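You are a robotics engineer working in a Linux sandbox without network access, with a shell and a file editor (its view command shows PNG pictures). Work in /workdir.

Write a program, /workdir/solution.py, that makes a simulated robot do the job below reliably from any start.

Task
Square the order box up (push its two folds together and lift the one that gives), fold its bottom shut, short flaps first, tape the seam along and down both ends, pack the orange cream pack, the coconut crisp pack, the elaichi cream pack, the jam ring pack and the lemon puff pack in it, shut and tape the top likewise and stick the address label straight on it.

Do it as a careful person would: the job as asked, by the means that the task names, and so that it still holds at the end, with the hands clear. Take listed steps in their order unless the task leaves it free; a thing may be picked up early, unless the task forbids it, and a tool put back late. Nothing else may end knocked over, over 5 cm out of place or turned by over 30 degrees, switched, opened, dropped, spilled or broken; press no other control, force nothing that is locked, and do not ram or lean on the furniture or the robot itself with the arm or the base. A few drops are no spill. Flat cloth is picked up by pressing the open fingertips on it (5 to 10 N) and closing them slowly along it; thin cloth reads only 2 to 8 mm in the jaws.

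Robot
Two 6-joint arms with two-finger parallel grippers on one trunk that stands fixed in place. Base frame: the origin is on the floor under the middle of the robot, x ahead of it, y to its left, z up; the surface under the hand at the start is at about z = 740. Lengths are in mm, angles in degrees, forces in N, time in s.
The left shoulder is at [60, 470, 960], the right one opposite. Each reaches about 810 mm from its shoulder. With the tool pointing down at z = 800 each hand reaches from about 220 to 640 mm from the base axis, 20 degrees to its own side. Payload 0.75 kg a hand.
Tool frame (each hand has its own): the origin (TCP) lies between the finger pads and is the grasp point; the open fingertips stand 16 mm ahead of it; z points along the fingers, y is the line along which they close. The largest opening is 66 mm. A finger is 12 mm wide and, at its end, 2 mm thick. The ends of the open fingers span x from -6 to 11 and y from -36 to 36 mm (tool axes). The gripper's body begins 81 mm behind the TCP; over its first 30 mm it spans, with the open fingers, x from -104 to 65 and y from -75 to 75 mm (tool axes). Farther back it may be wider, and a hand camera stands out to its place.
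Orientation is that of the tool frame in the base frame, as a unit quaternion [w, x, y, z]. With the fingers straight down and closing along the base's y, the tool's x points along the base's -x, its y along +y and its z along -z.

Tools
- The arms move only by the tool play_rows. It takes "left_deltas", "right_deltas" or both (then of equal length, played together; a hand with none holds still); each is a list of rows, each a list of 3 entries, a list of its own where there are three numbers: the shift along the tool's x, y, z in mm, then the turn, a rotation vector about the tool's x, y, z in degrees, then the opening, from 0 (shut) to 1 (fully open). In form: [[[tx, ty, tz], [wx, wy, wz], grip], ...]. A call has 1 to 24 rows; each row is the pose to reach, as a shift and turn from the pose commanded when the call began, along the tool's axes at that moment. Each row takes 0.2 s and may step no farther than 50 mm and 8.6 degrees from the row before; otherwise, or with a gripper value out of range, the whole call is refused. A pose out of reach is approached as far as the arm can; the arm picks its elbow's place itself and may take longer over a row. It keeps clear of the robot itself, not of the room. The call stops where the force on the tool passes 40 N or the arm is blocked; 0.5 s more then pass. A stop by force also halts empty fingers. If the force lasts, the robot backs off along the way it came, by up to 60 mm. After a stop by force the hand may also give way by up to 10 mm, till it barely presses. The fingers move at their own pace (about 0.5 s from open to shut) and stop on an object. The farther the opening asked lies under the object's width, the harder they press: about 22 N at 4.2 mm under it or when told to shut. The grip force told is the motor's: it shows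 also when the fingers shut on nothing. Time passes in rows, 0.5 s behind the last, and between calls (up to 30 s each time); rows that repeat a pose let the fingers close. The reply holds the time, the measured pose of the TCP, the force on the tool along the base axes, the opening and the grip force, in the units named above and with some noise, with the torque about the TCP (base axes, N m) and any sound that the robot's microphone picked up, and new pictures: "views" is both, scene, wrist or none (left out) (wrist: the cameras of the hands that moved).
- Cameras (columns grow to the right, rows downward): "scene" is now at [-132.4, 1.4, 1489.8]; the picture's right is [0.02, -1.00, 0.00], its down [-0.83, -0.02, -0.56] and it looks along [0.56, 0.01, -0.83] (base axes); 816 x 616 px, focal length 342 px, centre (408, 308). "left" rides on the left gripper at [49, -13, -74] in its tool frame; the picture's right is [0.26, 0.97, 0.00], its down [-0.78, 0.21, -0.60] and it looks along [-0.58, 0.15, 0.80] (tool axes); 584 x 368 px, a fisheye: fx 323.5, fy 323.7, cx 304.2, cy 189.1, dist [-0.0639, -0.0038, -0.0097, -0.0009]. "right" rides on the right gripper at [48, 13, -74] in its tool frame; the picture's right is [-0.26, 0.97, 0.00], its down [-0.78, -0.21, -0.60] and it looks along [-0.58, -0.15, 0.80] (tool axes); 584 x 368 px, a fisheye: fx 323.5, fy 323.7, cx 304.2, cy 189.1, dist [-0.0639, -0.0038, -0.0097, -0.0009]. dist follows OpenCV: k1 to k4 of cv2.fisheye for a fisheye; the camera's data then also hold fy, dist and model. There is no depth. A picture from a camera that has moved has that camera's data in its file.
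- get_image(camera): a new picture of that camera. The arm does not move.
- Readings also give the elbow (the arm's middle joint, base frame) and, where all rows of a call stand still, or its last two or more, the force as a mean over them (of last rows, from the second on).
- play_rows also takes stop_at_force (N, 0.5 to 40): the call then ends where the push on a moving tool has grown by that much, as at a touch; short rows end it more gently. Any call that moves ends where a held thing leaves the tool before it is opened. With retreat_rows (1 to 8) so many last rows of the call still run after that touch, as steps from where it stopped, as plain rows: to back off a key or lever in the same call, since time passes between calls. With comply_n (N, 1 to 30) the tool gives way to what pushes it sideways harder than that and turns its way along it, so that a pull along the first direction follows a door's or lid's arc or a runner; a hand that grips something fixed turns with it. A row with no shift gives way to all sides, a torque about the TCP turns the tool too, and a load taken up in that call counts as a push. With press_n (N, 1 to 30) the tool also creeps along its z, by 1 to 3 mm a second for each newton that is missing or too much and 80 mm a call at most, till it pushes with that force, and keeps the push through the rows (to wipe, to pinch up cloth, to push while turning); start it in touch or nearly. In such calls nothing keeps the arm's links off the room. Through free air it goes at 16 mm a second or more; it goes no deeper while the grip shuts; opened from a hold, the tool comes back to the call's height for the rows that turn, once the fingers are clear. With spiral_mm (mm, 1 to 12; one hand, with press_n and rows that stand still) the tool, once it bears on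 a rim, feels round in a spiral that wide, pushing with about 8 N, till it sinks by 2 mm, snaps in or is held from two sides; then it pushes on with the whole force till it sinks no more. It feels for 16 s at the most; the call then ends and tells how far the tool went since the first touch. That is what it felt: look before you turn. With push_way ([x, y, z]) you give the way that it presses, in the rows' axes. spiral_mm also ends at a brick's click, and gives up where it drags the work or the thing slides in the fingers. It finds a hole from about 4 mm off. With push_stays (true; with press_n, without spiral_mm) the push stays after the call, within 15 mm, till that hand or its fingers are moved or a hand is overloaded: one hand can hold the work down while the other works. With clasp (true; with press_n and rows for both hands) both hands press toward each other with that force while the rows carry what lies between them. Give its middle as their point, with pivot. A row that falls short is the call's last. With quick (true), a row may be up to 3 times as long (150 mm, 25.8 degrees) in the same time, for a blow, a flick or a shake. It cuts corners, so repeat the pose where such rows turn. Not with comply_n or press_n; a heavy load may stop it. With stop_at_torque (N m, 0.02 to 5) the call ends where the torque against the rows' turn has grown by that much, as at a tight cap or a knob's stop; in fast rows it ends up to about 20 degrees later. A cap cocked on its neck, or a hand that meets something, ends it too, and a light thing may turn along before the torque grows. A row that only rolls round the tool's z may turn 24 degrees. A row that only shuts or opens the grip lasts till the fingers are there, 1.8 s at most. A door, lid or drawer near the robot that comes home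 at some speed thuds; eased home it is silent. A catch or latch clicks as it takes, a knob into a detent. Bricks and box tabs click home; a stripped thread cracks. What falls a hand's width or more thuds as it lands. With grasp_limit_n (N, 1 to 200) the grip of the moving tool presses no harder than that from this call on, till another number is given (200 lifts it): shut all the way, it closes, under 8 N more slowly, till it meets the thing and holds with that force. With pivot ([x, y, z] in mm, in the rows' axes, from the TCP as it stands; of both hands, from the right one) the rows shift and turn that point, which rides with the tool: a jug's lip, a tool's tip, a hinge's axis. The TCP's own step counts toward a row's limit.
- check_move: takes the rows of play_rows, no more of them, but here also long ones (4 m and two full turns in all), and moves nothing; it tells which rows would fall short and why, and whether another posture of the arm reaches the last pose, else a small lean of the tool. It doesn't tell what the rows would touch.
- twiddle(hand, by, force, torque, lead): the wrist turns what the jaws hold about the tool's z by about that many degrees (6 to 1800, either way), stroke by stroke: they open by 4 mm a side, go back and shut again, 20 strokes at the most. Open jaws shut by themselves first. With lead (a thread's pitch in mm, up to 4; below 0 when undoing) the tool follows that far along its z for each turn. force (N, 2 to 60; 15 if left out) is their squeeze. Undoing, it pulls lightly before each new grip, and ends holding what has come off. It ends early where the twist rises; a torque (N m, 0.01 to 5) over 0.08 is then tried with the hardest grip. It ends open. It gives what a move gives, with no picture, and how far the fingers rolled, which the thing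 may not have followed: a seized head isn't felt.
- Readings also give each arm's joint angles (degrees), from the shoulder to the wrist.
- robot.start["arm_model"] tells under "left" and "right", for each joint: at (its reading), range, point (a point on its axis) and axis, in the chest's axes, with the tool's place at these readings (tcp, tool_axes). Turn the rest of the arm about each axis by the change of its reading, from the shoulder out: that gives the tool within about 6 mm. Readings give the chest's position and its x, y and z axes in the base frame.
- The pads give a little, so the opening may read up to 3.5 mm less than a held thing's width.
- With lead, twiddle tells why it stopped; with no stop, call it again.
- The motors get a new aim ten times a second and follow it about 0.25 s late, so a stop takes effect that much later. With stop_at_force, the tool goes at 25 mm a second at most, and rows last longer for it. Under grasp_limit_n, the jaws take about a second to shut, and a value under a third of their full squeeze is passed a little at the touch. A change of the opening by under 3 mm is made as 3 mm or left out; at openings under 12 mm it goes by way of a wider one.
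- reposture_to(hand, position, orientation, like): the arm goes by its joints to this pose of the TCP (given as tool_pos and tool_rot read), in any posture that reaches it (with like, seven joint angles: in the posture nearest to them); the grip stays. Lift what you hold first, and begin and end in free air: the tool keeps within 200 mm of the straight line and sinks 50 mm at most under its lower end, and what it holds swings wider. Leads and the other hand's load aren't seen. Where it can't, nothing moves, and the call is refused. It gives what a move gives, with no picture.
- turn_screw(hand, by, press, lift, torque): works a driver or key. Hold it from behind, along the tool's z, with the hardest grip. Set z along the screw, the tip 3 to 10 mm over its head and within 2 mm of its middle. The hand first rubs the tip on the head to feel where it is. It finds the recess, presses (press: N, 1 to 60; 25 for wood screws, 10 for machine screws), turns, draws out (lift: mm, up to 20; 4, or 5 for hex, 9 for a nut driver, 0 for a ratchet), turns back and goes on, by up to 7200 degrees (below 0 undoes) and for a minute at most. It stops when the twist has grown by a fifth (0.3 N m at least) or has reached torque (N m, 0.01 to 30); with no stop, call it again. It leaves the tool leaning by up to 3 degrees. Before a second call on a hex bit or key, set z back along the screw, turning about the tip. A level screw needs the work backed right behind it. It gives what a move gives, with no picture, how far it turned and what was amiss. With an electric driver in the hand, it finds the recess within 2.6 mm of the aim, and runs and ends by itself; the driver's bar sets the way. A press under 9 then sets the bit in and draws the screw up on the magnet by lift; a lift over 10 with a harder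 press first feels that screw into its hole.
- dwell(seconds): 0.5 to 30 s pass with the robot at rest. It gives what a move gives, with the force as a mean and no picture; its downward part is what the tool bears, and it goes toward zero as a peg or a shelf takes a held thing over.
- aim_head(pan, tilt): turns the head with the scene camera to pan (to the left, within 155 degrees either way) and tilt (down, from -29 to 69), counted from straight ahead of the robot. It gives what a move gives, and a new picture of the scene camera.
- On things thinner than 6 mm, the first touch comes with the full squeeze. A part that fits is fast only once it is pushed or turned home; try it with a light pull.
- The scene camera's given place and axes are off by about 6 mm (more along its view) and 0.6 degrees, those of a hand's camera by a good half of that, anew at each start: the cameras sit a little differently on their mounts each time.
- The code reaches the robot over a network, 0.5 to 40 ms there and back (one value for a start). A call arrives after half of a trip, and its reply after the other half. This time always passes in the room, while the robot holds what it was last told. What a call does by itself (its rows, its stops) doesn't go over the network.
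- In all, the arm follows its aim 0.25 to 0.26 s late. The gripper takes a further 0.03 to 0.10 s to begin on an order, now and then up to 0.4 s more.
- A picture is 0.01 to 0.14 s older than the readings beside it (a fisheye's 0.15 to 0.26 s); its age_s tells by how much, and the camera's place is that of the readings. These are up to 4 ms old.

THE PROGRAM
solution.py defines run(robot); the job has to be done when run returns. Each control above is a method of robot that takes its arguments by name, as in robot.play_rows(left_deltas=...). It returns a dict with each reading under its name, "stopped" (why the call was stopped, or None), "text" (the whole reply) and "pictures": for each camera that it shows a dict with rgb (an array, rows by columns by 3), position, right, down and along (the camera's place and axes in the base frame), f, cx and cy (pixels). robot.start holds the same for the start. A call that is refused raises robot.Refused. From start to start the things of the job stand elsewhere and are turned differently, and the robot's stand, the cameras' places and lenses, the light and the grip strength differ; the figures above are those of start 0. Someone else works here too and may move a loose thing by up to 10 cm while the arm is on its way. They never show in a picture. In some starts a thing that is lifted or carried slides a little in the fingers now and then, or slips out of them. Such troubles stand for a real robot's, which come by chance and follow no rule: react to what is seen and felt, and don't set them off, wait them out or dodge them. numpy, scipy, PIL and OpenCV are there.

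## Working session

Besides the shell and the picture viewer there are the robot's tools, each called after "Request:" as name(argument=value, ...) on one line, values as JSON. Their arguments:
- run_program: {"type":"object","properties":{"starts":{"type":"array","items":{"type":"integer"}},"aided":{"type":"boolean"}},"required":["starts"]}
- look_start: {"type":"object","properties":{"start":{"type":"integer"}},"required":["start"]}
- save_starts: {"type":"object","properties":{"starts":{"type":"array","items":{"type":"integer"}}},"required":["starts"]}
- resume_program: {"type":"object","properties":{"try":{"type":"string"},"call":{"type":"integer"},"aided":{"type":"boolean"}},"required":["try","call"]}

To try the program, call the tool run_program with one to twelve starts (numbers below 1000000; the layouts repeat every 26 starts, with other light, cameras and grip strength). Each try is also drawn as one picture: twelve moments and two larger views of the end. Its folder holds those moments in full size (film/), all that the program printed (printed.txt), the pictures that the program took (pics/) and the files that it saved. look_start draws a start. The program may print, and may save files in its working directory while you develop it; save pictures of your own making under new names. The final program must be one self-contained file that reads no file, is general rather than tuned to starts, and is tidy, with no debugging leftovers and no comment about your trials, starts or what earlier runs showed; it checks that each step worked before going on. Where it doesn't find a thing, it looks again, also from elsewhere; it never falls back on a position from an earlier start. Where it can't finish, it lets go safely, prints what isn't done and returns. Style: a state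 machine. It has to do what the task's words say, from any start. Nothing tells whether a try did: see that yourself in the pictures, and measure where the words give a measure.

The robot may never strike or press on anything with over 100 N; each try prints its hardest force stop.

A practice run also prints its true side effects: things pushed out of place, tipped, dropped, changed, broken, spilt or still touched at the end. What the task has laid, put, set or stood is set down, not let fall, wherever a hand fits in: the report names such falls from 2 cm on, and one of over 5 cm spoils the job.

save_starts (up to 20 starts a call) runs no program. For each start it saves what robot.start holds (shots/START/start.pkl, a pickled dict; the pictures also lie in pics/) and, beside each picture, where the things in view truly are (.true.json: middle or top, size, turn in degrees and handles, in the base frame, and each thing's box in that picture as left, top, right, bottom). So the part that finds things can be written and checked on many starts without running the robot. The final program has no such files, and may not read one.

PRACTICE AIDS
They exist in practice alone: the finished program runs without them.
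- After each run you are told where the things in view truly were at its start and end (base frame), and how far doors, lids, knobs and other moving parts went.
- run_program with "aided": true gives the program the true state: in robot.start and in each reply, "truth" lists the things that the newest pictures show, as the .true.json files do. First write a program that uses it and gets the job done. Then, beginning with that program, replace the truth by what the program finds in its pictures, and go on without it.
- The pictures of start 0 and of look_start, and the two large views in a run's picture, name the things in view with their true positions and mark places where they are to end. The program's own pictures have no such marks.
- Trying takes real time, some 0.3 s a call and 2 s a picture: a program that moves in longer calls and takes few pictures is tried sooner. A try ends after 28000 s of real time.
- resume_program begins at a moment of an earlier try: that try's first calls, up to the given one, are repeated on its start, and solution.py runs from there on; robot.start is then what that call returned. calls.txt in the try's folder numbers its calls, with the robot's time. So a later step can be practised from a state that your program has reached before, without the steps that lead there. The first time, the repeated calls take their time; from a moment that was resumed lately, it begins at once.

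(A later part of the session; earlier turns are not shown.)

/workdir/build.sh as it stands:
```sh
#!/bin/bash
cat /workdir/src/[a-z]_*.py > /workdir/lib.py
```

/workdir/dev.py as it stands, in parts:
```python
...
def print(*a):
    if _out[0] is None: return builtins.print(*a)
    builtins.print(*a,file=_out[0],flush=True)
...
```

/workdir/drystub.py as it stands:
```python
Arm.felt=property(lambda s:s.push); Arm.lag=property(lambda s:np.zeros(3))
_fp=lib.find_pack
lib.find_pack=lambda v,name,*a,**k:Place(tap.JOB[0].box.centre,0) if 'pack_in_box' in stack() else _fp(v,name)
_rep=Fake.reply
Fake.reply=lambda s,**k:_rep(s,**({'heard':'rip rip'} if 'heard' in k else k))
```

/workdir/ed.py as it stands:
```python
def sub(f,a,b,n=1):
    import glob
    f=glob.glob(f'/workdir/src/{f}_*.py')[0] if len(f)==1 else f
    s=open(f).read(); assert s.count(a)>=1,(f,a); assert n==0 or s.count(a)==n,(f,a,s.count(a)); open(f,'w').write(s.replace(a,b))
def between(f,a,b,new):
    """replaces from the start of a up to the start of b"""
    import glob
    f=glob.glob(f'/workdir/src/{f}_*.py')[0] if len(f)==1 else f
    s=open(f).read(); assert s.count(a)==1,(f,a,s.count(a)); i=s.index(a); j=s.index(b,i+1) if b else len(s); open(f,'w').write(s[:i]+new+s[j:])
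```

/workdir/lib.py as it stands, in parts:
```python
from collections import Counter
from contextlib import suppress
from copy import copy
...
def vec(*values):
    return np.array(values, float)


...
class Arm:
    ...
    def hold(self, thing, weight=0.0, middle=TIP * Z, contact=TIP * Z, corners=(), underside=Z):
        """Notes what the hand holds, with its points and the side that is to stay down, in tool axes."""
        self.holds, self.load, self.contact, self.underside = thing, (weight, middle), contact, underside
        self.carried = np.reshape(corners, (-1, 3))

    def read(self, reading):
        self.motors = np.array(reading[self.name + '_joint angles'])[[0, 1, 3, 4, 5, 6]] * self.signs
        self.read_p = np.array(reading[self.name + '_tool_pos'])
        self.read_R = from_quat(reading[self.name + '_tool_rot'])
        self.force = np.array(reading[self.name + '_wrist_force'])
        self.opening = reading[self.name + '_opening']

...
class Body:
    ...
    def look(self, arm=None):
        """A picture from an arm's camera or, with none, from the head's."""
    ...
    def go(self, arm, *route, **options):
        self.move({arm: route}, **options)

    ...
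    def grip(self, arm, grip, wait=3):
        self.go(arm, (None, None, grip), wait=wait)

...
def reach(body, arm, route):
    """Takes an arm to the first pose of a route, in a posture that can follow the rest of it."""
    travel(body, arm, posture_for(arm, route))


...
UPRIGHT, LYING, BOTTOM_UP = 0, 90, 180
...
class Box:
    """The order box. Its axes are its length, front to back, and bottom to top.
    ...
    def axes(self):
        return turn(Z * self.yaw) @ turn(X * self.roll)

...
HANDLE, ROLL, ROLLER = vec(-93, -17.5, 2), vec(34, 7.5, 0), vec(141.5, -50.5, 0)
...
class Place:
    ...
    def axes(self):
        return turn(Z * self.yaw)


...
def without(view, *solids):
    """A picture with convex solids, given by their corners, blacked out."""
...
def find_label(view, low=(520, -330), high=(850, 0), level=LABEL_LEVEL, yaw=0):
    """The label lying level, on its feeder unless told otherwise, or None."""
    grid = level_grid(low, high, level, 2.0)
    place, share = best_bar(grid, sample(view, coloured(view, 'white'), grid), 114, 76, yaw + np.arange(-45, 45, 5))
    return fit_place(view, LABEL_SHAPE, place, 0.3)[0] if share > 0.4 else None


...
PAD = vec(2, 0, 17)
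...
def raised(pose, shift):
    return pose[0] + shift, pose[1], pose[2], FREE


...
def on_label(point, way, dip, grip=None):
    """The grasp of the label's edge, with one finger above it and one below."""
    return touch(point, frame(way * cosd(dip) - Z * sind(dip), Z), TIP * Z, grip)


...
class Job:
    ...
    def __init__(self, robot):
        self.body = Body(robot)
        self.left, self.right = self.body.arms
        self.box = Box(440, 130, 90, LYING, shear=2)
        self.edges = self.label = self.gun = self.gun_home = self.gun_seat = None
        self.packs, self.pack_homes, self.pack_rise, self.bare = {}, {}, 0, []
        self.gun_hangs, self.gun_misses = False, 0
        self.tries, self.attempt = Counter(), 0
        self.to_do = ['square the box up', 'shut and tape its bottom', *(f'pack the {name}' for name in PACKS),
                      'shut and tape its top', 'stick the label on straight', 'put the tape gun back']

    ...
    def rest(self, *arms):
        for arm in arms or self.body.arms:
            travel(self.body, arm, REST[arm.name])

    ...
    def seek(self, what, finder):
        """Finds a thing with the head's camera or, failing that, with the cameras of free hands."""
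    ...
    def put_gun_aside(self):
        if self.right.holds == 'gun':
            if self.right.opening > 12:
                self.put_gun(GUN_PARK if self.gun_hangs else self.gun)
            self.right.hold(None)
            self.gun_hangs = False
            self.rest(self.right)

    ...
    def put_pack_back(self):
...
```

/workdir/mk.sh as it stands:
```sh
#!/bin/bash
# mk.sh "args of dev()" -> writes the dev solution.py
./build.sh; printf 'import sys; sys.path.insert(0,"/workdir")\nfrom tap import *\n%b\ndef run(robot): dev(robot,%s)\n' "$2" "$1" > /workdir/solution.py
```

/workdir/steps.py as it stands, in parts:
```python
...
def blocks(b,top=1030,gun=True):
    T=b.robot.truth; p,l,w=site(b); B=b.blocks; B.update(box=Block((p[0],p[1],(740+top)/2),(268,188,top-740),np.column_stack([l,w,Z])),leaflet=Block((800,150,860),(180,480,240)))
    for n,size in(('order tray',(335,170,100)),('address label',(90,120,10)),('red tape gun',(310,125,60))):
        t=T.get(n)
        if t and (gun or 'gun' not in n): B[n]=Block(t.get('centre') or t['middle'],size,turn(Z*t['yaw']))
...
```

```bash
cd /workdir; sed -n 700,1035p src/h_job.py
```

```text
        elif arm.grip > 0.5:
            body.lift_off(arm, Z * 20)
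        else:
            return
        body.go(arm, beside_seam(box, gap=25))
        body.go(arm, beside_seam(box), beside_seam(box, 18), step=10)
        arm.hold('flaps')

    def release_flaps(self):
        if self.left.holds == 'flaps':
            self.left.hold(None)
            self.body.lift_off(self.left, Z * 50)
        self.rest(self.left)

    def lay_tape(self, stretch, rips):
        """Lays a stretch if it is still bare, a second time if too little tape is heard to come off; tells if it caught."""
        for again in (0, 1):
            hover, *keys = stretch(8 + 2 * again)
            self.roll_tape(hover)
            if stretch is up_first_end:
                self.see_gun_in_hand()
            elif stretch is not down_last_end:
                self.see_roller()
            if stretch not in self.bare:
                return True
            if stretch is up_first_end and onto_seam not in self.bare:      # too low a start catches on the other seam's tape
                keys = [(spot, max(height, -24), *more) for spot, height, *more in keys]
            if stretch is onto_seam:                    # the push on the first end has twisted the roller back
                keys = [(spot + 11 * (up_first_end in self.bare) + 8 * again, *more) for spot, *more in keys]
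            self.body.heard = ''
            if stretch is down_last_end:
                edge = self.touch_last_end((-5, 5)[(self.attempt + again) % 2], 8 + 2 * again)
                keys = [(spot, edge + height, *more) for spot, height, *more in keys]
            if self.roll_tape(*keys) and self.body.heard.count('rip') >= rips:
                return True
        return False

    def touch_last_end(self, highest, force):
        """Presses the roller on the last end's edge, lower each time that it runs onto the lid instead; gives the height."""
        for height in range(highest, highest - 37, -12):
            self.roll_tape((166, height, 66), (148, height, 68, -force))
            if self.right.felt @ self.box.level_axes[0] < -3:
                break
            self.roll_tape((148, 22, 64), (172, 22, 62))
        return max(height, -24)

    def tape_seam(self):
        body, right = self.body, self.right
        self.put_gun_aside()
        if not self.see_box().is_at(TAPE_SITE, 50 if self.left.holds else 20, 7):
            self.release_flaps()
            if self.see_box(*self.box.ajar).flaps != SHUT:
                return self.shut_flaps
            self.place_box(TAPE_SITE, 15, 3)
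        if self.left.holds is None:
            self.hold_box()
        self.take_gun()
        self.see_box()
        if self.gun_sag(self.edges.view) > 21:
            raise Trouble('the tape gun has slid down in the jaws')
        self.turn_gun(hanging=True)
        self.lay_tape(up_first_end, 1)
        if not self.lay_tape(onto_seam, 2):
            raise Trouble('the tape has not caught on the flaps')
        self.roll_tape((-50, 36, -10))
        self.hold_box()
        body.glide(right, postures(right.shoulder, *self.roller(-50, 40, 24)[:2])[1], 5)
        self.lay_tape(along_seam, 3)
        self.roll_tape((124, 36, 50))
        self.lay_tape(down_last_end, 1)
        self.roll_tape((208, 30, 48), (208, 70, 45), (100, 60, 40), (-50, 50, 24))
        body.glide(right, postures(right.shoulder, *self.roller(-50, 50, -10)[:2])[0], 5)
        return self.check_tape

    def check_tape(self):
        self.release_flaps()
        self.put_gun_aside()
        self.rest()
        if self.see_box(*self.box.ajar).flaps != SHUT:
            print('The flaps have sprung open.')
            return self.shut_flaps
        if not self.box.is_at(TAPE_SITE, 50, 12):
            self.place_box(TAPE_SITE, 15, 3)
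            self.rest()
            self.see_box()
        box, top, (along, across) = self.box, self.edges.view, self.box.level_axes
        seam = np.outer(range(-118, 120, 4), along)
        end = peek(self.body, self.right, box.lid - 134 * along - 20 * Z, along - Z * 0.9, 220)
        self.rest()
        down = np.outer(range(12, 42, 3), -Z)
        spots = {up_first_end: (end, down - 134 * along), onto_seam: (top, seam[:18]), along_seam: (top, seam[18:]),
                 down_last_end: (top, down + 134 * along)}
        self.bare = [stretch for stretch, (view, points) in spots.items()
                     if np.count_nonzero(~taped(view, box.lid + points, across)) > 1]
        if self.bare:
            print('Tape is missing:', ', '.join(stretch.__name__.replace('_', ' ') for stretch in self.bare))
            return self.tape_seam
        self.done(f'shut and tape its {box.end}')
        return self.stand_upright if box.end == 'bottom' else self.take_label

    def stand_upright(self):
        if self.see_box(replace(self.box, roll=UPRIGHT)).roll != UPRIGHT:
            self.place_box(ROLL_SITE, 25, 6)
            self.roll_box(UPRIGHT, PACK_SITE)
            self.rest()
            if self.see_box(replace(self.box, roll=BOTTOM_UP)).roll != UPRIGHT:
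                raise Trouble('the box has not turned')
        return self.pack

    def pack(self):
        body, arm = self.body, self.left
        name = next(iter(self.packs))
        down, spot, level = PACK_SLOTS[list(PACKS).index(name)]
        if not self.has_pack():
            arm.hold(None)
            self.see_box()
            self.place_box(PACK_SITE, 25, 6)
            self.rest(self.right)
            self.take_pack(name)
        box, height = self.see_box(), level + 20 + self.pack_rise
        inside = partial(in_box, box)
        way = [inside(max(down, -10), 255), inside(down, height + 50), inside(down, height + 9), inside(spot, height + 9),
               inside(spot, height)]
        self.approach({arm: way})
        body.go(arm, way[1])
        body.go(arm, *way[2:], step=10)
        if not self.has_pack():
            raise Trouble(f'the {name} has slipped out')
        arm.hold(None)
        body.grip(arm, 0.8)
        body.go(arm, inside(spot, height + 50), step=15)
        body.go(arm, inside(max(spot, -10), 255))
        seen = self.see_pack_in_box(name, TABLE + level + 22)
        if seen and (box.level_axes[0] @ (seen.p - box.centre) > spot + 22 or abs(wrap(seen.yaw - box.yaw - 90, 180)) > 25):
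            raise Trouble(f'the {name} does not lie in its place')
        del self.packs[name]
        self.done(f'pack the {name}')
        return self.pack if self.packs else self.shut_flaps

    def has_pack(self):
        return self.left.holds == 'pack' and self.left.opening > 28

    def take_pack(self, name):
        body, arm = self.body, self.left
        pack = self.see_pack(name)
        if self.box.block.distance(pack.p) < 0:
            self.take_out_of_box(name, self.see_pack_closely(name, pack))
            pack = self.see_pack(name)
        if self.attempt:                                # a pack that has fallen may lie on its side, or on top of others
            pack = self.see_pack_closely(name, pack)
        self.pack_rise = 7 if self.attempt else 13
        body.grip(arm, 0.87, wait=1)
        way, tilt = self.lean_for(pack)
        reach(body, arm, round_pack(pack.p + Z * self.pack_rise, way, tilt))
        seen = find_pack(body.look(arm), name, pack.p - 100, pack.p + 100, pack.p[2])
        if seen is None or np.linalg.norm(seen.p - pack.p) > 25:
            raise Trouble(f'the {name} has been moved')
        way = seen.axes[:, 0] * np.sign(seen.axes[:, 0] @ way)
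        _, over, grasp, *lift = round_pack(seen.p + way * ((pack.p - seen.p) @ way) + Z * self.pack_rise, way, tilt)
        body.go(arm, over)
        self.confirm(f'the {name}', arm, [(PACKS[name], PACK_SHAPE)], seen, 7)
        self.lift_pack(name, grasp, lift)

    def lean_for(self, pack):
        """The way round and the tilt in which the hand best takes a pack, leaning away from the box if need be."""
        def room(way, tilt):
            with suppress(Trouble):
                poses = round_pack(pack.p + Z * 13, way, tilt)
                points = outline(self.left, self.left.solve(*poses[2][:2], posture_for(self.left, poses)))[0]
                return min(self.box.block.distance(points).min(), 8) - abs(tilt) / 4 + way @ (-0.5, 1, 0)
            return -np.inf

        return max(((pack.axes[:, 0] * side, tilt) for side in (1, -1) for tilt in (0, 14, -14, 28, -28)), key=lambda v: room(*v))

    def lift_pack(self, name, grasp, lift):
        body, arm = self.body, self.left
        body.go(arm, grasp, step=12)
        del body.blocks[name]
        body.grip(arm, 0.3)
        if not 33 < arm.opening < 56:
            body.grip(arm, 0.87)
            body.go(arm, *lift)
            raise Trouble(f'the {name} is not in the jaws')
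        level = on_pack(FREE, X)[1]
        arm.hold('pack', 1.2, PACK_GRASP, PACK_GRASP, PACK_GRASP + (PACK_SHAPE - Z * 13) @ level, -level[2])
        body.go(arm, lift[0], step=10)
        body.go(arm, *lift[1:])

    def take_out_of_box(self, name, pack):
        """Takes a pack that lies wrongly in the box back to the tray, in the grasp that best fits between the walls."""
        def route(side, twist, tilt, shift):
            way = turn(Z * twist) @ pack.axes[:, 0] * side
            grasp, over = (on_pack(pack.p + way * shift + turn(way * tilt) @ Z * back, way, None, tilt) for back in (7, 55))
            return [raised(over, Z * (box.lid[2] + 150 - over[0][2])), over, grasp]

        def cost(side, twist, tilt, shift):
            p, R = route(side, twist, tilt, shift)[2][:2]
            points = p + hand_points(0.9) @ R.T - box.centre
            room = ((130, 90) - np.abs(points[points[:, 2] < 53 + FLAP] @ box.level_axes.T)).min()
            return abs(twist) / 3 + abs(tilt) / 5 + abs(shift) / 12 - min(room, 3)

        box, arm = self.box, self.left
        holds = [(side, *more) for side in (1, -1) for more in lattice(range(-16, 17, 8), range(-28, 29, 4), range(-30, 31, 6))]
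        for hold in sorted(holds, key=lambda hold: cost(*hold)):
            with suppress(Trouble):
                posture_for(arm, route(*hold))
                break
        high, over, grasp = route(*hold)
        self.body.grip(arm, 0.92, wait=1)
        self.approach({arm: [high, over, grasp]})
        self.body.go(arm, over)
        self.lift_pack(name, grasp, [over, high])
        self.put_pack_back()

    def put_pack_back(self):
        body, arm, home = self.body, self.left, self.pack_homes[next(iter(self.packs))]
        _, over, grasp, *lift = route = round_pack(home.p + Z * 7, *self.lean_for(home))
        reach(body, arm, route)
        body.go(arm, over)
        for height in range(16, -13, -4):
            body.go(arm, raised(grasp, Z * height), step=10)
            if arm.lag[2] > 4:
                body.go(arm, raised(grasp, Z * (height + arm.lag[2])))
                break
        arm.hold(None)
        body.grip(arm, 0.87)
        body.go(arm, *lift[1:])
        self.rest(arm)

    def take_label(self):
        body, arm = self.body, self.right
        if arm.holds != 'label':
            self.see_box()
            self.place_box(LABEL_SITE, 25, 8)
            self.rest()
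            self.label = label = self.seek('the label', lambda view: find_label(without(view, body.blocks['leaflet'].corners)))
            way = label.axes[:, 0]
            edge = label.p - way * 44 + Z * (0, -4, 4)[self.attempt % 3]
            route = [on_label(edge + Z * up - way * back, way, 22) for back, up in ((40, 25), (25, 0), (0, 0), (50, 56), (70, 160))]
            body.grip(arm, 0.35, wait=1)
            reach(body, arm, route)
            body.go(arm, route[1], step=10)
            body.go(arm, route[2], step=6)
            body.grip(arm, 0, wait=4)
            arm.hold('label', corners=lattice((-38, 38), (0, -35), (20, 115)))
            body.go(arm, route[3], step=5)
            body.go(arm, route[4])
        if find_label(body.look(), self.label.p - 90, self.label.p + 90) is not None:
            arm.hold(None)
            raise Trouble('the label has stayed on its feeder')
        return self.lay_label

    def lay_label(self):
        """Lets the label's far end down on the lid, pins it with the left hand, and draws the right one off it."""
        body, left, right = self.body, self.left, self.right
        if right.holds == 'label':
            box = self.see_box()
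            edge, finger = partial(on_label_over, box), partial(on_stuck_label, box)
            arc = [edge(57 - np.sqrt(102 ** 2 - height ** 2), height) for height in (65, 55, 45, 30, 15, 6)]
            self.approach({right: [edge(-28, 110), *arc, edge(-85, 60)], left: [finger(60, 0, gap=110), finger(35, 0), finger(-52, 0)]})
            body.go(right, edge(-28, 80), step=10)
            body.go(right, *arc, step=5, wait=1)
            body.go(left, finger(45, 0, gap=20))
            body.go(left, finger(45, 0), finger(45, 0, 6), finger(0, 0, 6), step=8)
            right.hold(None)
            body.go(right, edge(-45, 8, 0.2), wait=3)
            body.go(right, edge(-75, 8), step=4)
            body.go(right, edge(-100, 60))
            body.go(left, finger(-52, 0, 6), finger(-52, 0), finger(-52, 0, gap=30), step=10)
        return self.rub_label

    def rub_label(self):
        self.rest()
        box = self.see_box()
        label = find_label(self.edges.view, box.lid - 150, box.lid + 150, box.lid[2], box.yaw)
        if label is None:
            print('The label is not on the box.')
            return self.take_label
        spot, aside = box.level_axes @ (label.p - box.lid) - (0, LABEL_OFF_SEAM)

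        def finger(along, across, *more):
            return on_stuck_label(box, spot + along, np.clip(aside + across, -36, 120), *more)

        self.approach({self.left: [finger(0, 0, 0, 60), finger(-52, 22), finger(52, -22)]})
        for across in (0, 24, -24):
            self.body.go(self.left, finger(0, across, 0, 8), finger(0, across), *[finger(along, across, 6) for along in (0, -52, 52)],
                         finger(52, across), finger(52, across, 0, 8), step=10)
        self.body.lift_off(self.left, Z * 60)
        self.rest()
        if abs(label.yaw - box.yaw) < 10:
            self.done('stick the label on straight')
        return self.return_gun

    def return_gun(self):
        self.take_gun()
        self.put_gun(self.gun_home)
        self.rest()
        self.see_gun()
        if np.linalg.norm(self.gun.p - self.gun_home.p) > 25 or abs(wrap(self.gun.yaw - self.gun_home.yaw)) > 12:
            raise Trouble('the tape gun is not back in its place')
        self.done('put the tape gun back')
        return None


# Angle, force, and distance from the crease and from the flap, along the way of a folding hand.
SHORT_FOLD = [(0, 0, 66, 15), (0, 0, 66, 0), (45, 3.5, 62, 0), (90, 4, 58, 0)]
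OVERBEND = [(115, 4.5, 58, 0), (145, 5, 58, 0)]
SHORT_RETURN = [(115, 2), (90, 0), (70, 0), (45, 0, 80), (15, 0, 115)]
# Angle and force for a long flap. One that is folded alone is pushed near the hand that pins the box, or the box would turn.
LONG_FOLD = [(0, 0), (20, 4.5), (50, 5.5), (70, 6), (85, 7), (90, 7)]
FOLD_BY_PIN = [(0, 0, -105), (20, 5.5, -105), (45, 8, -90), (55, 8.5, -80), (55, 3, -80), (55, 4, 0)]


# The stretches of the tape. A key is where the roller is along and over the lid, the gun's slope, and its pushes.
def up_first_end(force):
    pressing = [(-124, height, -15, force) for height in (-31, -14, 10)]
    return [(-172, 34, -15), (-172, 30, -15), (-172, -33, -15), (-146, -33, -15, 3), *pressing, (-152, 10, -15), (-152, 34, -10)]


def onto_seam(force):
    pressing = [(spot, 12, -10, 0, force) for spot in (-116, -88, -60)]
    return [(-116, 34, -10), (-116, 30, -10), (-116, 16, -10), *pressing, (-60, 12, -10), (-60, 36, -10)]


def along_seam(force):
    pressing = [(spot, 12, slope, 0, force) for spot, slope in ((-62, 24), (-10, 25), (35, 27), (90, 38), (137, 48))]
    return [(-55, 34, 24), (-62, 30, 24), (-62, 16, 24), *pressing, (130, 16, 50), (126, 36, 50)]


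def down_last_end(force):
    """Heights after the first count from the edge. The roller leaves the edge, where it can hang, and starts lower down."""
    return [(172, 28, 60), (166, 0, 66), (166, -19, 66), (148, -19, 68, -force), (148, -36, 68, -force), (176, -36, 60), (180, 10, 58)]


def run(robot):
    Job(robot).run()
```

```bash
cd /workdir; cat src/g_poses.py; sed -n 1,110p src/e_box.py
```

```text
# ------------------------------------------------------------- hand poses
# A pose is (position, axes, grip, push). "Along" is the box's length, towards its left end.

FREE = np.zeros(3)
HEEL, TOE = vec(-4, 0, 17), vec(8, 0, 17)               # the two corners of the fingertips
PAD = vec(2, 0, 17)


def lean(side, angle):
    """The way of fingers that point down from a hand leaning over to one side."""
    return -Z * cosd(angle) - unit(side) * sind(angle)


def touch(point, R, contact, grip=None, push=FREE):
    """The pose that puts a point of the tool at a place."""
    return point - R @ contact, R, grip, push


def raised(pose, shift):
    return pose[0] + shift, pose[1], pose[2], FREE


def sweep(pose, keys, count=5):
    """Poses along straight stretches between lists of a pose function's arguments."""
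    return [pose(*values) for one, other in zip(keys, keys[1:]) for values in np.linspace(one, other, count + 1)[1:]]


def on_folds(box, shear, force=0.0, gap=0.0):
    """The left fingertips standing on the table at one fold of the flat box, the right pushing and lifting the other."""
    along, across = box.level_axes
    fold, tilt = vec(box.x, box.y, TABLE) + 130 * along, np.interp(shear, (50, 90), (12, 46))
    chord = -along * (260 + 180 * cosd(shear)) + Z * 176 * (sind(shear) - sind(2))
    out, rise = along * (4 * sind(shear) + gap), Z * np.interp(shear, (20, 70), (4, -5))
    return (touch(fold + out + along * 12 * cosd(tilt), frame(lean(along, tilt), across), HEEL, 0.8,
                  along * (unit(chord) @ along) * force - Z * min(force, 3)),
            touch(fold + chord - out - 8 * along + rise, frame(-Z, -across), TIP * Z, 0.8, -unit(chord) * force))


def on_ridge(box, shear, force=0.0, gap=0.0, lift=0.0):
    """The right hand astride the upper right edge of the lying box: one fingertip on top, the other against the wall."""
    along = box.level_axes[0]
    ridge = vec(box.x, box.y, TABLE + 8) - along * (134 + 180 * cosd(shear)) + Z * 180 * sind(shear)
    inset = 48 - 22 * np.tan(np.radians(max(shear, 58) - 90))
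    return touch(ridge + along * (inset - gap) + Z * lift, frame(lean(-along, 25), along), PAD + 26.5 * Y, 0.8,
                 along * min(force, 2.5) * (shear < 105) - Z * force)


def on_flat(box, shear, force=0.0, lift=0.0):
    """Both hands pressing the lying box flat, to slide it."""
    along, top = box.level_axes[0], vec(box.x, box.y, TABLE + 7 + 180 * sind(shear) + lift)
    return [touch(top + along * spot, turn(Z * (box.yaw + twist)) @ frame(lean(X, 10), Y), HEEL, 0.8, -Z * force)
            for twist, spot in ((-45, 70), (180, -50 - 180 * cosd(shear)))]


def on_corners(box, force=0.0, gap=0.0, lift=0.0):
    """Both hands astride opposite upright edges of the shut box, to slide it."""
    along, across = box.level_axes
    corner, out = along * 134 - across * 94, unit(along - across)
    return [touch(box.lid + side * (corner + out * gap) + Z * lift, frame(lean(side * Y - X / 2, 8), np.cross(side * out, Z)),
                  vec(13, 0, -8), 0.8, -side * out * force) for side in (1, -1)]


def on_flap_tops(box, grip, lift=0.0):
    """Both hands pinching the upright short flaps from above."""
    along, angles = box.level_axes[0], box.flaps[1::2]
    return [(box.centre + side * along * (132 - 76 * sind(angle)) + Z * (49 + 76 * cosd(angle) + lift),
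             frame(lean(side * Y - X, max(6, lift / 3)), along), grip, FREE) for side, angle in zip((1, -1), angles)]


def on_ends(middle, yaw, roll, dip, force=0.0, gap=0.0):
    """Both hands clasping the end walls: the left with shut fingers as a pivot, the right with open ones."""
    along, across, _ = turn(Z * yaw).T
    return [touch(middle + side * along * (133 + gap),
                  turn(across * -side * dip) @ turn(along * roll) @ frame(-side * along, side * across), PAD,
                  float(side < 0), -side * along * force) for side in (1, -1)]


def on_short_flap(box, side, angle, force=0.0, radius=58.0, gap=0.0):
    """A hand folding the short flap at one end; it can bend the flap on into the box."""
    along, across = box.level_axes
    end = side * along
    normal = end * cosd(angle) + Z * sind(angle)
    early = np.clip(1 - angle / 60, 0, 1)
    way = lean(end, 15 + 15 * early) if side > 0 else lean(end * (1 - 0.7 * early) + across * early, 15 + 10 * early)
    point = box.centre + end * 130 + Z * 49 + radius * (Z * cosd(angle) - end * sind(angle)) + normal * (4 + gap)
    return touch(point, frame(way, side * across), TOE + (PAD - TOE) * np.clip((angle - 65) / 25, 0, 1), 0.5, -normal * force)


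def pinning_short_flap(box, angle, force=0.0, radius=58.0, gap=0.0):
    """The right hand folding its short flap with shut fingers, which leave room for the front flap."""
    along, across = box.level_axes
    normal = -along * cosd(angle) + Z * sind(angle)
    point = (box.centre - along * 130 + Z * 49 + radius * (Z * cosd(angle) + along * sind(angle)) + normal * (4 + gap)
             + across * 25 * angle / 90)
    return touch(point, frame(lean(-along, 30 + angle / 9), along), vec(2, 0, 17), 0, -normal * force)


def on_long_flap(box, side, angle, force=0.0, shift=0.0, gap=0.0):
    """The left (side -1) or right (side 1) hand folding a long flap; the left ends astride the seam."""
    along, across = box.level_axes
    normal = side * across * cosd(angle) + Z * sind(angle)
    spot = 45 + shift - side * np.interp(angle, (20, 45, 70, 85), (12, 20, 28, 30))
    if side < 0:
        tilt = np.interp(angle, (0, 20, 45, 70, 85, 90), (0, 5, 20, 20, 12, 0))
        R = turn(along * tilt) @ turn(Z * (min(box.yaw, 130) - 25)) @ frame(lean(X, 35 - angle / 4.5), Y)
        contact = TOE + (HEEL - TOE) * np.clip(angle / 60, 0, 1) - 24 * Y
    else:
        R = frame(lean(across - along * 0.6, 45), along)
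        contact = min((HEEL, TOE), key=lambda corner: normal @ R @ corner)
    point = (box.centre + along * spot + side * across * 90 + Z * 53
             + 70 * (Z * cosd(angle) - side * across * sind(angle)) + normal * (4 + gap))
    return touch(point, R, contact, 0.72 * (side < 0), -normal * force)


def on_long_flaps(box, *values):
    return [on_long_flap(box, side, *values) for side in (-1, 1)]


def beside_seam(box, force=0.0, gap=0.0):
    """The left hand holding the box by the far edge of its upper face."""
    along, across = box.level_axes
    R = frame(lean(along / 2 - across, 18), along + across / 2)
    return touch(box.lid + along * 75 - across * 80 + Z * (2 + gap), R, HEEL, 0.1, -Z * force)


def on_handle(gun):
    """The grasp of the gun's handle, aslant so that its end comes to rest against the hand."""
    ahead, aside, _ = gun.axes.T
    return gun.p - gun.axes @ GUN_GRASP - 3 * ahead, frame(lean(-ahead, GUN_SLANT), aside)


def gun_in_hand(slant, *shift):
    """The held gun's position and axes in the tool frame, from its seat: its slant and its shift along its own axes."""
    axes = turn(Y * (slant + 180))
    return axes @ (GUN_GRASP + shift), axes


@dataclass(frozen=True)
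class Pinch:
    """A hold from above on a spot of the gun, which can swing in it. The tool's y is to the gun's left (side 1) or right."""
    spot: np.ndarray
    yaw: float
    side: int
    slant: float
    tilt: float

    def at(self, point):
        ahead, left, _ = turn(Z * self.yaw).T
        return touch(point, turn(ahead * self.tilt) @ frame(lean(-ahead, self.slant), self.side * left), PINCH)[:2]

    def towards(self, other, part):
        return replace(self, **{name: getattr(self, name) * (1 - part) + getattr(other, name) * part for name in ('yaw', 'slant', 'tilt')})


def on_roll(arm, point, force=0.0):
    """Fingertips pressing on the roll of the lying gun, from a hand that leans back the more the farther away it is."""
    outwards = (point - arm.shoulder) * (1, 1, 0)
    way = lean(-outwards, np.interp(np.linalg.norm(outwards), (560, 750), (12, 48)))
    return touch(point, frame(way, np.cross(Z, outwards)), TOE, 0.3, -Z * force)


def on_pack(point, way, grip=None, tilt=0.0):
    """The grasp of a pack whose length lies this way."""
    return touch(point, turn(way * tilt) @ frame(lean(way, 20), np.cross(way, Z)), PACK_GRASP, grip)


def round_pack(point, way, tilt):
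    """The way to that grasp and on: where the camera sees the pack, over it, round it, and three steps of lifting it."""
    poses = [on_pack(point + turn(way * tilt) @ shift, way, None, tilt) for shift in (Z * 107 + way * 60, Z * 42, FREE, Z * 30, Z * 70)]
    return poses + [on_pack(vec(min(point[0], 520), point[1], PACK_LEVEL + 228), way, None, tilt / 2)]


def in_box(box, spot, height):
    """The grasp of a pack that lies across the open box; the hand only just fits between the long walls."""
    along, across = box.level_axes
    return on_pack(vec(box.x, box.y, TABLE + height) + along * spot - across * 10, across)


def on_label(point, way, dip, grip=None):
    """The grasp of the label's edge, with one finger above it and one below."""
    return touch(point, frame(way * cosd(dip) - Z * sind(dip), Z), TIP * Z, grip)


def on_label_over(box, spot, height, grip=None):
    """The same grasp over the label's place on the lid."""
    along, across = box.level_axes
    return on_label(box.lid + along * spot + across * LABEL_OFF_SEAM + Z * height, along, 30, grip)


def on_stuck_label(box, spot, aside, force=0.0, gap=0.0):
    """Fingertips on the label's place, leaning so far that they slide."""
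    along, across = box.level_axes
    point = box.lid + along * spot + across * (LABEL_OFF_SEAM + aside) + Z * gap
    return touch(point, frame(lean(along, 28), across), HEEL, 0.3, -Z * force)


LABEL_OFF_SEAM = -46.0
GUN_GRASP, GUN_SLANT, GUN_SEAT = vec(54, 17.3, 10), 30.0, vec(33, 0, 0, 0)
PINCH_SPOTS = [vec(spot, *HANDLE[1:]) for spot in (-125, -100, -65)]
PINCH, PACK_GRASP = vec(2, 0, 9), vec(2, 0, 13)


# ------------------------------------------------------------ seeing the box

UPRIGHT, LYING, BOTTOM_UP = 0, 90, 180
OPEN, SHUT = (0, 0, 0, 0), (90, 90, 90, 90)
FLAP = 91.0


@dataclass(frozen=True)
class Box:
    """The order box. Its axes are its length, front to back, and bottom to top.

    Walls and flaps are listed as front, left, back, right; a flap is open at 0 and shut at 90 degrees."""
    x: float
    y: float
    yaw: float
    roll: float = LYING
    shear: float = 90.0
    bottom: tuple = OPEN
    top: tuple = OPEN

    @cached_property
    def axes(self):
        return turn(Z * self.yaw) @ turn(X * self.roll)

    @cached_property
    def panels(self):
        """The four corners of each wall and each flap, with the box resting on the table."""
        side = vec(-cosd(self.shear), sind(self.shear), 0) * 180
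        folds = [vec(-130, -90, 0), vec(130, -90, 0), vec(130, -90, 0) + side, vec(-130, -90, 0) + side]
        walls, flaps = [], []
        for i in range(4):
            out = np.cross(unit(folds[(i + 1) % 4] - folds[i]), Z)
            a, b = folds[i] + 2 * out, folds[(i + 1) % 4] + 2 * out
            half = Z * (49 if i % 2 else 53)
            walls.append([a - half, b - half, b + half, a + half])
            for up, angle in ((-1, self.bottom[i]), (1, self.top[i])):
                reach = FLAP * (Z * up * cosd(angle) - out * sind(angle))
                flaps.append([a + up * half, a + up * half + reach, b + up * half + reach, b + up * half])
        corners = np.array(walls + flaps) @ self.axes.T
        return corners + vec(self.x, self.y, TABLE + 2 * (self.roll != BOTTOM_UP) - corners[..., 2].min())

    @property
    def centre(self):
        return self.panels[0].mean(0) + 92 * self.axes[:, 1]

    @property
    def level_axes(self):
        """The directions along and across the box on the table."""
        return turn(Z * self.yaw).T[:2]

    @property
    def end(self):
        """Which end is up."""
        return 'bottom' if self.roll == BOTTOM_UP else 'top'

    @property
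    def flaps(self):
        """The angles of the upper flaps."""
        return getattr(self, self.end)

    @property
    def lid(self):
        """The middle of the upper face."""
        return self.centre + Z * (180 * sind(self.shear) - 87 if self.roll == LYING else 55)

    @property
    def block(self):
        axes = turn(Z * self.yaw)
        corners = self.panels.reshape(-1, 3) @ axes
        return Block(axes @ (corners.min(0) + corners.max(0)) / 2, np.ptp(corners, axis=0) + 4, axes)

    @property
    def ajar(self):
        """The shapes of the box when its long flaps have sprung back, or one of them was missed."""
        return [replace(self, **{self.end: (front, 88, back, 88)}) for front, back in ((50, 50), (0, 50), (50, 0))]

    @property
    def site(self):
        return self.x, self.y, self.yaw

    def at(self, site, part=1.0):
        """The box after this part of the way to a site (x, y, yaw)."""
        return replace(self, x=self.x + (site[0] - self.x) * part, y=self.y + (site[1] - self.y) * part,
                       yaw=self.yaw + (site[2] - self.yaw) * part)

    def is_at(self, site, mm, degrees):
        return np.hypot(self.x - site[0], self.y - site[1]) < mm and abs(self.yaw - site[2]) < degrees

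    def hides(self, eye, points):
        """Which points lie behind the card as seen from the eye."""
        origin = self.panels[:, 0]
        sides = self.panels[:, [1, 3]] - origin[:, None]
        sizes = np.linalg.norm(sides, axis=2)
        normal = np.cross(sides[:, 0], sides[:, 1]) / sizes.prod(1)[:, None]
        rays = points - eye
        depth = ((origin - eye) * normal).sum(1) / (rays @ normal.T + 1e-9)
        hits = np.einsum('npk,psk->nps', eye + depth[..., None] * rays[:, None] - origin, sides) / sizes
        behind = np.abs(np.einsum('npk,pk->np', points[:, None] - origin, normal)) > 3
        return (behind & (depth < 1) & (depth > 0) & ((hits > 1) & (hits < sizes - 1)).all(2)).any(1)

    def edges(self, eye, pitch=10.0):
        """The ends of short pieces of the edges and creases that can be seen from the eye."""
        pieces = []
        for corners in self.panels:
            for a, b in zip(corners[:3], corners[1:]):
                marks = np.linspace(a, b, int(np.linalg.norm(b - a) / pitch) + 1)
                pieces.append(np.stack([marks[:-1], marks[1:]], 1))
        pieces = np.concatenate(pieces)
```

```bash
cd /workdir; python - <<'EOF'
from ed import *
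sub('a', 'from collections import Counter\n', '''"""Squares an order box up, tapes its bottom, packs it, tapes its top and labels it.

The job is a state machine (class Job, at the end):

    survey -> park_gun -> square_up -> stand_bottom_up -> shut_flaps -> tape_seam -> check_tape -> stand_upright
    -> pack (five times) -> shut_flaps -> tape_seam -> check_tape -> take_label -> lay_label -> rub_label -> return_gun

A state that runs into trouble draws the hands back and begins again with a fresh look. Before it come the models
that it stands on: the arms, the cameras and their calibration, free paths, the things on the table and the hand poses.
Lengths are in mm, angles in degrees and forces in N, all in the base frame unless tool axes are named.
"""
from collections import Counter
''')
sub('g', 'along), vec(2, 0, 17), 0, -normal * force)', 'along), PAD, 0, -normal * force)')
sub('g', '''

LABEL_OFF_SEAM = -46.0
GUN_GRASP, GUN_SLANT, GUN_SEAT = vec(54, 17.3, 10), 30.0, vec(33, 0, 0, 0)
PINCH_SPOTS = [vec(spot, *HANDLE[1:]) for spot in (-125, -100, -65)]
PINCH, PACK_GRASP = vec(2, 0, 9), vec(2, 0, 13)
''', '')
sub('g', '''PAD = vec(2, 0, 17)
''', '''PAD = vec(2, 0, 17)                                     # their middle
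PINCH, PACK_GRASP = vec(2, 0, 9), vec(2, 0, 13)         # where they hold a fallen gun's handle, and a pack
PINCH_SPOTS = [vec(spot, *HANDLE[1:]) for spot in (-125, -100, -65)]
GUN_GRASP, GUN_SLANT = vec(54, 17.3, 10), 30.0          # from the TCP to the gun's middle, and the slant of the grasp
GUN_SEAT = vec(33, 0, 0, 0)                             # how it settles in the jaws once lifted
LABEL_OFF_SEAM = -46.0
''')
sub('h', '''        self.box = Box(440, 130, 90, LYING, shear=2)
''', '''        self.box = Box(440, 130, 90, LYING, shear=2)    # the middle of the area in which it is first looked for
''')
sub('h', '''                self.put_pack_back()
            self.put_gun_aside()
            self.rest()
''', '''                self.put_pack_back()
            if self.right.holds == 'label':
                self.put_label_back()
            self.put_gun_aside()
            self.rest()
''')
sub('h', '''            self.label = label = self.seek('the label', lambda view: find_label(without(view, body.blocks['leaflet'].corners)))
            way = label.axes[:, 0]
            edge = label.p - way * 44 + Z * (0, -4, 4)[self.attempt % 3]
            route = [on_label(edge + Z * up - way * back, way, 22) for back, up in ((40, 25), (25, 0), (0, 0), (50, 56), (70, 160))]
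''', '''            self.label = self.seek('the label', lambda view: find_label(without(view, body.blocks['leaflet'].corners)))
            route = round_label(self.label, (0, -4, 4)[self.attempt % 3])
''')
sub('h', '''    def lay_label(self):
''', '''    def put_label_back(self):
        body, arm = self.body, self.right
        above, before, grasp, _, high = round_label(self.label, 2)
        reach(body, arm, [high, grasp])
        body.go(arm, raised(grasp, Z * 60), grasp, step=8)
        arm.hold(None)
        body.grip(arm, 0.35)
        body.go(arm, before, above, step=6)

    def lay_label(self):
''')
sub('g', '''def on_label_over(''', '''def round_label(label, rise):
    """The way to that grasp on the feeder and on: above the edge, before it, round it, peeled off, and lifted."""
    way = label.axes[:, 0]
    return [on_label(label.p - way * (44 + back) + Z * (rise + up), way, 22) for back, up in ((40, 25), (25, 0), (0, 0), (50, 56), (70, 160))]


def on_label_over(''')
EOF
./build.sh; python -m pyflakes lib.py 2>&1 | head; awk 'length>140' lib.py | wc -l; awk '{ if (length>m) m=length } END {print m}' lib.py; cat dry2.py | head -80
```

```text
python3.13: No module named pyflakes
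1
142
"""kinematic dry run of the whole job with stubbed vision: python dry2.py start [noise seed]"""
import sys,os,json,traceback; sys.path.insert(0,'/workdir')
from tap import *
import tap,lib
tap.DRY[0]=True
S=int(sys.argv[1]); NOISE=float(sys.argv[2]) if len(sys.argv)>2 else 0; rnd=np.random.default_rng(int(sys.argv[3]) if len(sys.argv)>3 else S)
st=pickle.load(open(f'/workdir/shots/{S}/start.pkl','rb'))
import glob
T={}
for f in glob.glob(f'/workdir/shots/{S}/**/*.true.json',recursive=True):
    j=json.load(open(f)); j=j if isinstance(j,list) else j.get('things',j)
    T.update({t['name']:t for t in j})
def cen(t): return np.array(t.get('centre') or t.get('middle') or t.get('top'),float)
def stack(): return [t.name for t in traceback.extract_stack()]
class Fake:
    class Refused(Exception): pass
    def __init__(s):
        s.r={k:v for k,v in st.items() if k!='pictures'}; s.r['stopped']=None; s.start=dict(s.r); s.t=0
        s.arms={n:Arm(n,s.start) for n in('left','right')}; s.aim={n:a.aim for n,a in s.arms.items()}; s.q={n:a.motors for n,a in s.arms.items()}; s.low={}; s.w={'left':0,'right':0}
    def check(s):
        b=tap.JOB[0].body; P={a.name:outline(a,s.q[a.name]) for a in b.arms}
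        A=np.vstack([p for p,_ in P.values()]); r=np.concatenate([r for _,r in P.values()])
        vals=[('hands',(cdist(P['left'][0],P['right'][0])-P['left'][1][:,None]-P['right'][1]).min()),('table',(A[:,2]-r).min()-740),('stand',(FURNITURE[1].distance(A)-r).min()),('pitch',min(abs(q[4]) for q in s.q.values())),('room',min(joint_room(q) for q in s.q.values())),('torqueL',-abs(b.left.torque(s.q['left'])[1])*10),('torque',-abs(b.right.torque(s.q['right'])[1])*10)]
        vals+=[(k,(bl.distance(A)-r).min()) for k,bl in b.blocks.items() if k in('feeder','leaflet')]
        st_=[n for n in stack() if n in STATES][-1:]
        for k,v in vals:
            k=(k,)+tuple(st_)
            if v<s.low.get(k,(1e9,))[0]: s.low[k]=(round(float(v)),where(),[I(chain(a.shoulder,s.q[a.name])[0]) for a in b.arms])
    def put(s,name,p,R,near):
        a=getattr(tap.JOB[0],name); qs=postures(a.shoulder,p,R)
        if not qs: say('OUT OF REACH',name,I(p),where()); return
        q=min(qs,key=lambda q:np.abs(q-near).sum()); s.q[name]=q
        q=q+SAG+SAG_PER_NM*a.torque(q); p,R=chain(a.shoulder,q)[:2]
        s.r[name+'_joint angles']=np.insert(q*a.signs,2,0).tolist(); s.r[name+'_tool_pos']=p.tolist(); s.r[name+'_tool_rot']=to_quat(R)
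    def reply(s,**k): s.r['time']=s.t; return dict(s.r,**k)
    def play_rows(s,**k):
        Q={}; K=stack()
        for name in s.arms:
            rows=k.get(name+'_deltas')
            if not rows: continue
            p0,R0=s.aim[name]; last=(p0,R0); n=len(rows)
            for t,w,g in rows:
                p,R=p0+R0@t,R0@turn(w); d=turn_of(last[1].T@R)
                if np.linalg.norm(p-last[0])>50 or np.linalg.norm(d)>8.6: raise s.Refused(f'step {np.linalg.norm(p-last[0]):.0f} mm {np.linalg.norm(d):.1f} deg')
                last=(p,R); s.put(name,p,R,s.q[name]); Q.setdefault(name,[]).append(s.q[name])
            s.aim[name]=last
            w=22 if 'take_gun' in K else 46 if 'lift_pack' in K else 3 if 'carry_box' in K else s.w[name]
            s.w[name]=w if 66*g<w else 0; s.r[name+'_opening']=max(66*g,s.w[name])
        for i in range(0,n,2):
            for name in Q: s.q[name]=Q[name][i]
            s.check()
        s.t+=n*.2+.5; return s.reply(heard='rip') if 'roll_tape' in K else s.reply()
    def reposture_to(s,hand,position,orientation,like):
        s.aim[hand]=(np.array(position),from_quat(orientation)); s.put(hand,*s.aim[hand],np.array(like)[[0,1,3,4,5,6]]*s.arms[hand].signs); s.t+=3; s.check(); return s.reply()
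    def dwell(s,seconds): s.t+=seconds; return s.reply()
    def aim_head(s,**k): return s.reply()
    def get_image(s,camera):
        return s.reply(pictures={camera:dict(rgb=np.zeros((4,4,3),np.uint8),position=[0,0,1500],right=[0,-1,0],down=[-1,0,0],along=[0,0,-1],f=330,cx=292,cy=184)})
def thing(k): return next(t for n,t in T.items() if n==k)
moved=[None]
class E:
    def __init__(s,v): s.view=v
    def search(s,box,*a):
        job=tap.JOB[0]; K=stack()
        if 'survey' in K:
            t=thing('order box'); return replace(box,x=cen(t)[0],y=cen(t)[1],yaw=t['yaw']%180)
        key=(box.roll,box.shear,box.bottom,box.top,round(box.x),round(box.y))
        if 'approach' not in K and box is job.box and key!=moved[0]:
            box=replace(box,x=box.x+rnd.uniform(-1,1)*8*NOISE,y=box.y+rnd.uniform(-1,1)*8*NOISE,yaw=box.yaw+rnd.uniform(-1,1)*3*NOISE)
            moved[0]=(box.roll,box.shear,box.bottom,box.top,round(box.x),round(box.y))
        return box
    def rate(s,b): j=tap.JOB[0].box; return -abs(b.roll-j.roll)-abs(b.shear-j.shear)
    def clarity(s,b): return .2
    def settle(s,b): return b
    def fit_flaps(s,b,*a): return b
    def fit_shear(s,b): return b
lib.EdgeMap=E
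lib.white_balance=lambda v:np.ones(3); lib.calibrate=lambda *a:None
def _fl(v,*a):
    j=tap.JOB[0]
```

```bash
cd /workdir; python - <<'EOF'
from ed import *
sub('g', '''    return [on_label(label.p - way * (44 + back) + Z * (rise + up), way, 22) for back, up in ((40, 25), (25, 0), (0, 0), (50, 56), (70, 160))]
''', '''    return [on_label(label.p - way * (44 + back) + Z * (rise + up), way, 22)
            for back, up in ((40, 25), (25, 0), (0, 0), (50, 56), (70, 160))]
''')
EOF
./build.sh; cat > tmp/unused.py <<'EOF'
import ast,re,collections,builtins
src=open('/workdir/lib.py').read(); t=ast.parse(src)
loads=collections.Counter()
for n in ast.walk(t):
    if isinstance(n,ast.Name) and isinstance(n.ctx,ast.Load): loads[n.id]+=1
    if isinstance(n,ast.Attribute) and isinstance(n.ctx,ast.Load): loads[n.attr]+=1
for n in ast.walk(t):
    if isinstance(n,(ast.FunctionDef,ast.ClassDef)) and not loads[n.name] and not n.name.startswith('__'): print('unused def',n.name)
    if isinstance(n,ast.alias) and not loads[n.asname or n.name]: print('unused import',n.name)
    if isinstance(n,ast.Attribute) and isinstance(n.ctx,ast.Store) and not loads[n.attr]: print('unused attr',n.attr)
for n in t.body:
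    if isinstance(n,ast.Assign):
        for m in ast.walk(n):
            if isinstance(m,ast.Name) and isinstance(m.ctx,ast.Store) and not loads[m.id]: print('unused const',m.id)
glob={m.id for n in t.body if isinstance(n,ast.Assign) for m in ast.walk(n) if isinstance(m,ast.Name)}|{n.name for n in t.body if isinstance(n,(ast.FunctionDef,ast.ClassDef))}|{a.asname or a.name for n in t.body if isinstance(n,(ast.Import,ast.ImportFrom)) for a in n.names}|set(dir(builtins))
def fns(body):
    for n in body:
        if isinstance(n,ast.FunctionDef): yield n
        if isinstance(n,ast.ClassDef): yield from fns(n.body)
for f in fns(t.body):
    st={m.id for m in ast.walk(f) if isinstance(m,ast.Name) and isinstance(m.ctx,ast.Store)}|{m.arg for m in ast.walk(f) if isinstance(m,ast.arg)}|{m.name for m in ast.walk(f) if isinstance(m,(ast.FunctionDef,ast.ExceptHandler)) and m is not f}
    ld={m.id for m in ast.walk(f) if isinstance(m,ast.Name) and isinstance(m.ctx,ast.Load)}
    for s in st-ld-{'_','self',None}: print('unused local',f.name,s)
    for s in ld-st-glob: print('UNDEFINED',f.name,s)
EOF
python tmp/unused.py; grep -n -i -E "run [0-9]|start [0-9]|trial|debug|TODO|earlier" lib.py; Q=1 timeout 500 python dry2.py 2 | grep -v LOW | tail -3
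```

```text
unused const _
unused local topple_gun q
The box is packed, taped and labelled.
  !! 919 The box is packed, taped and labelled.
END 919 t=1819 real=11
```

```bash
cd /workdir; ./mk.sh "troubles=10"; cat solution.py
```

```text
import sys; sys.path.insert(0,"/workdir")
from tap import *

def run(robot): dev(robot,troubles=10)
```

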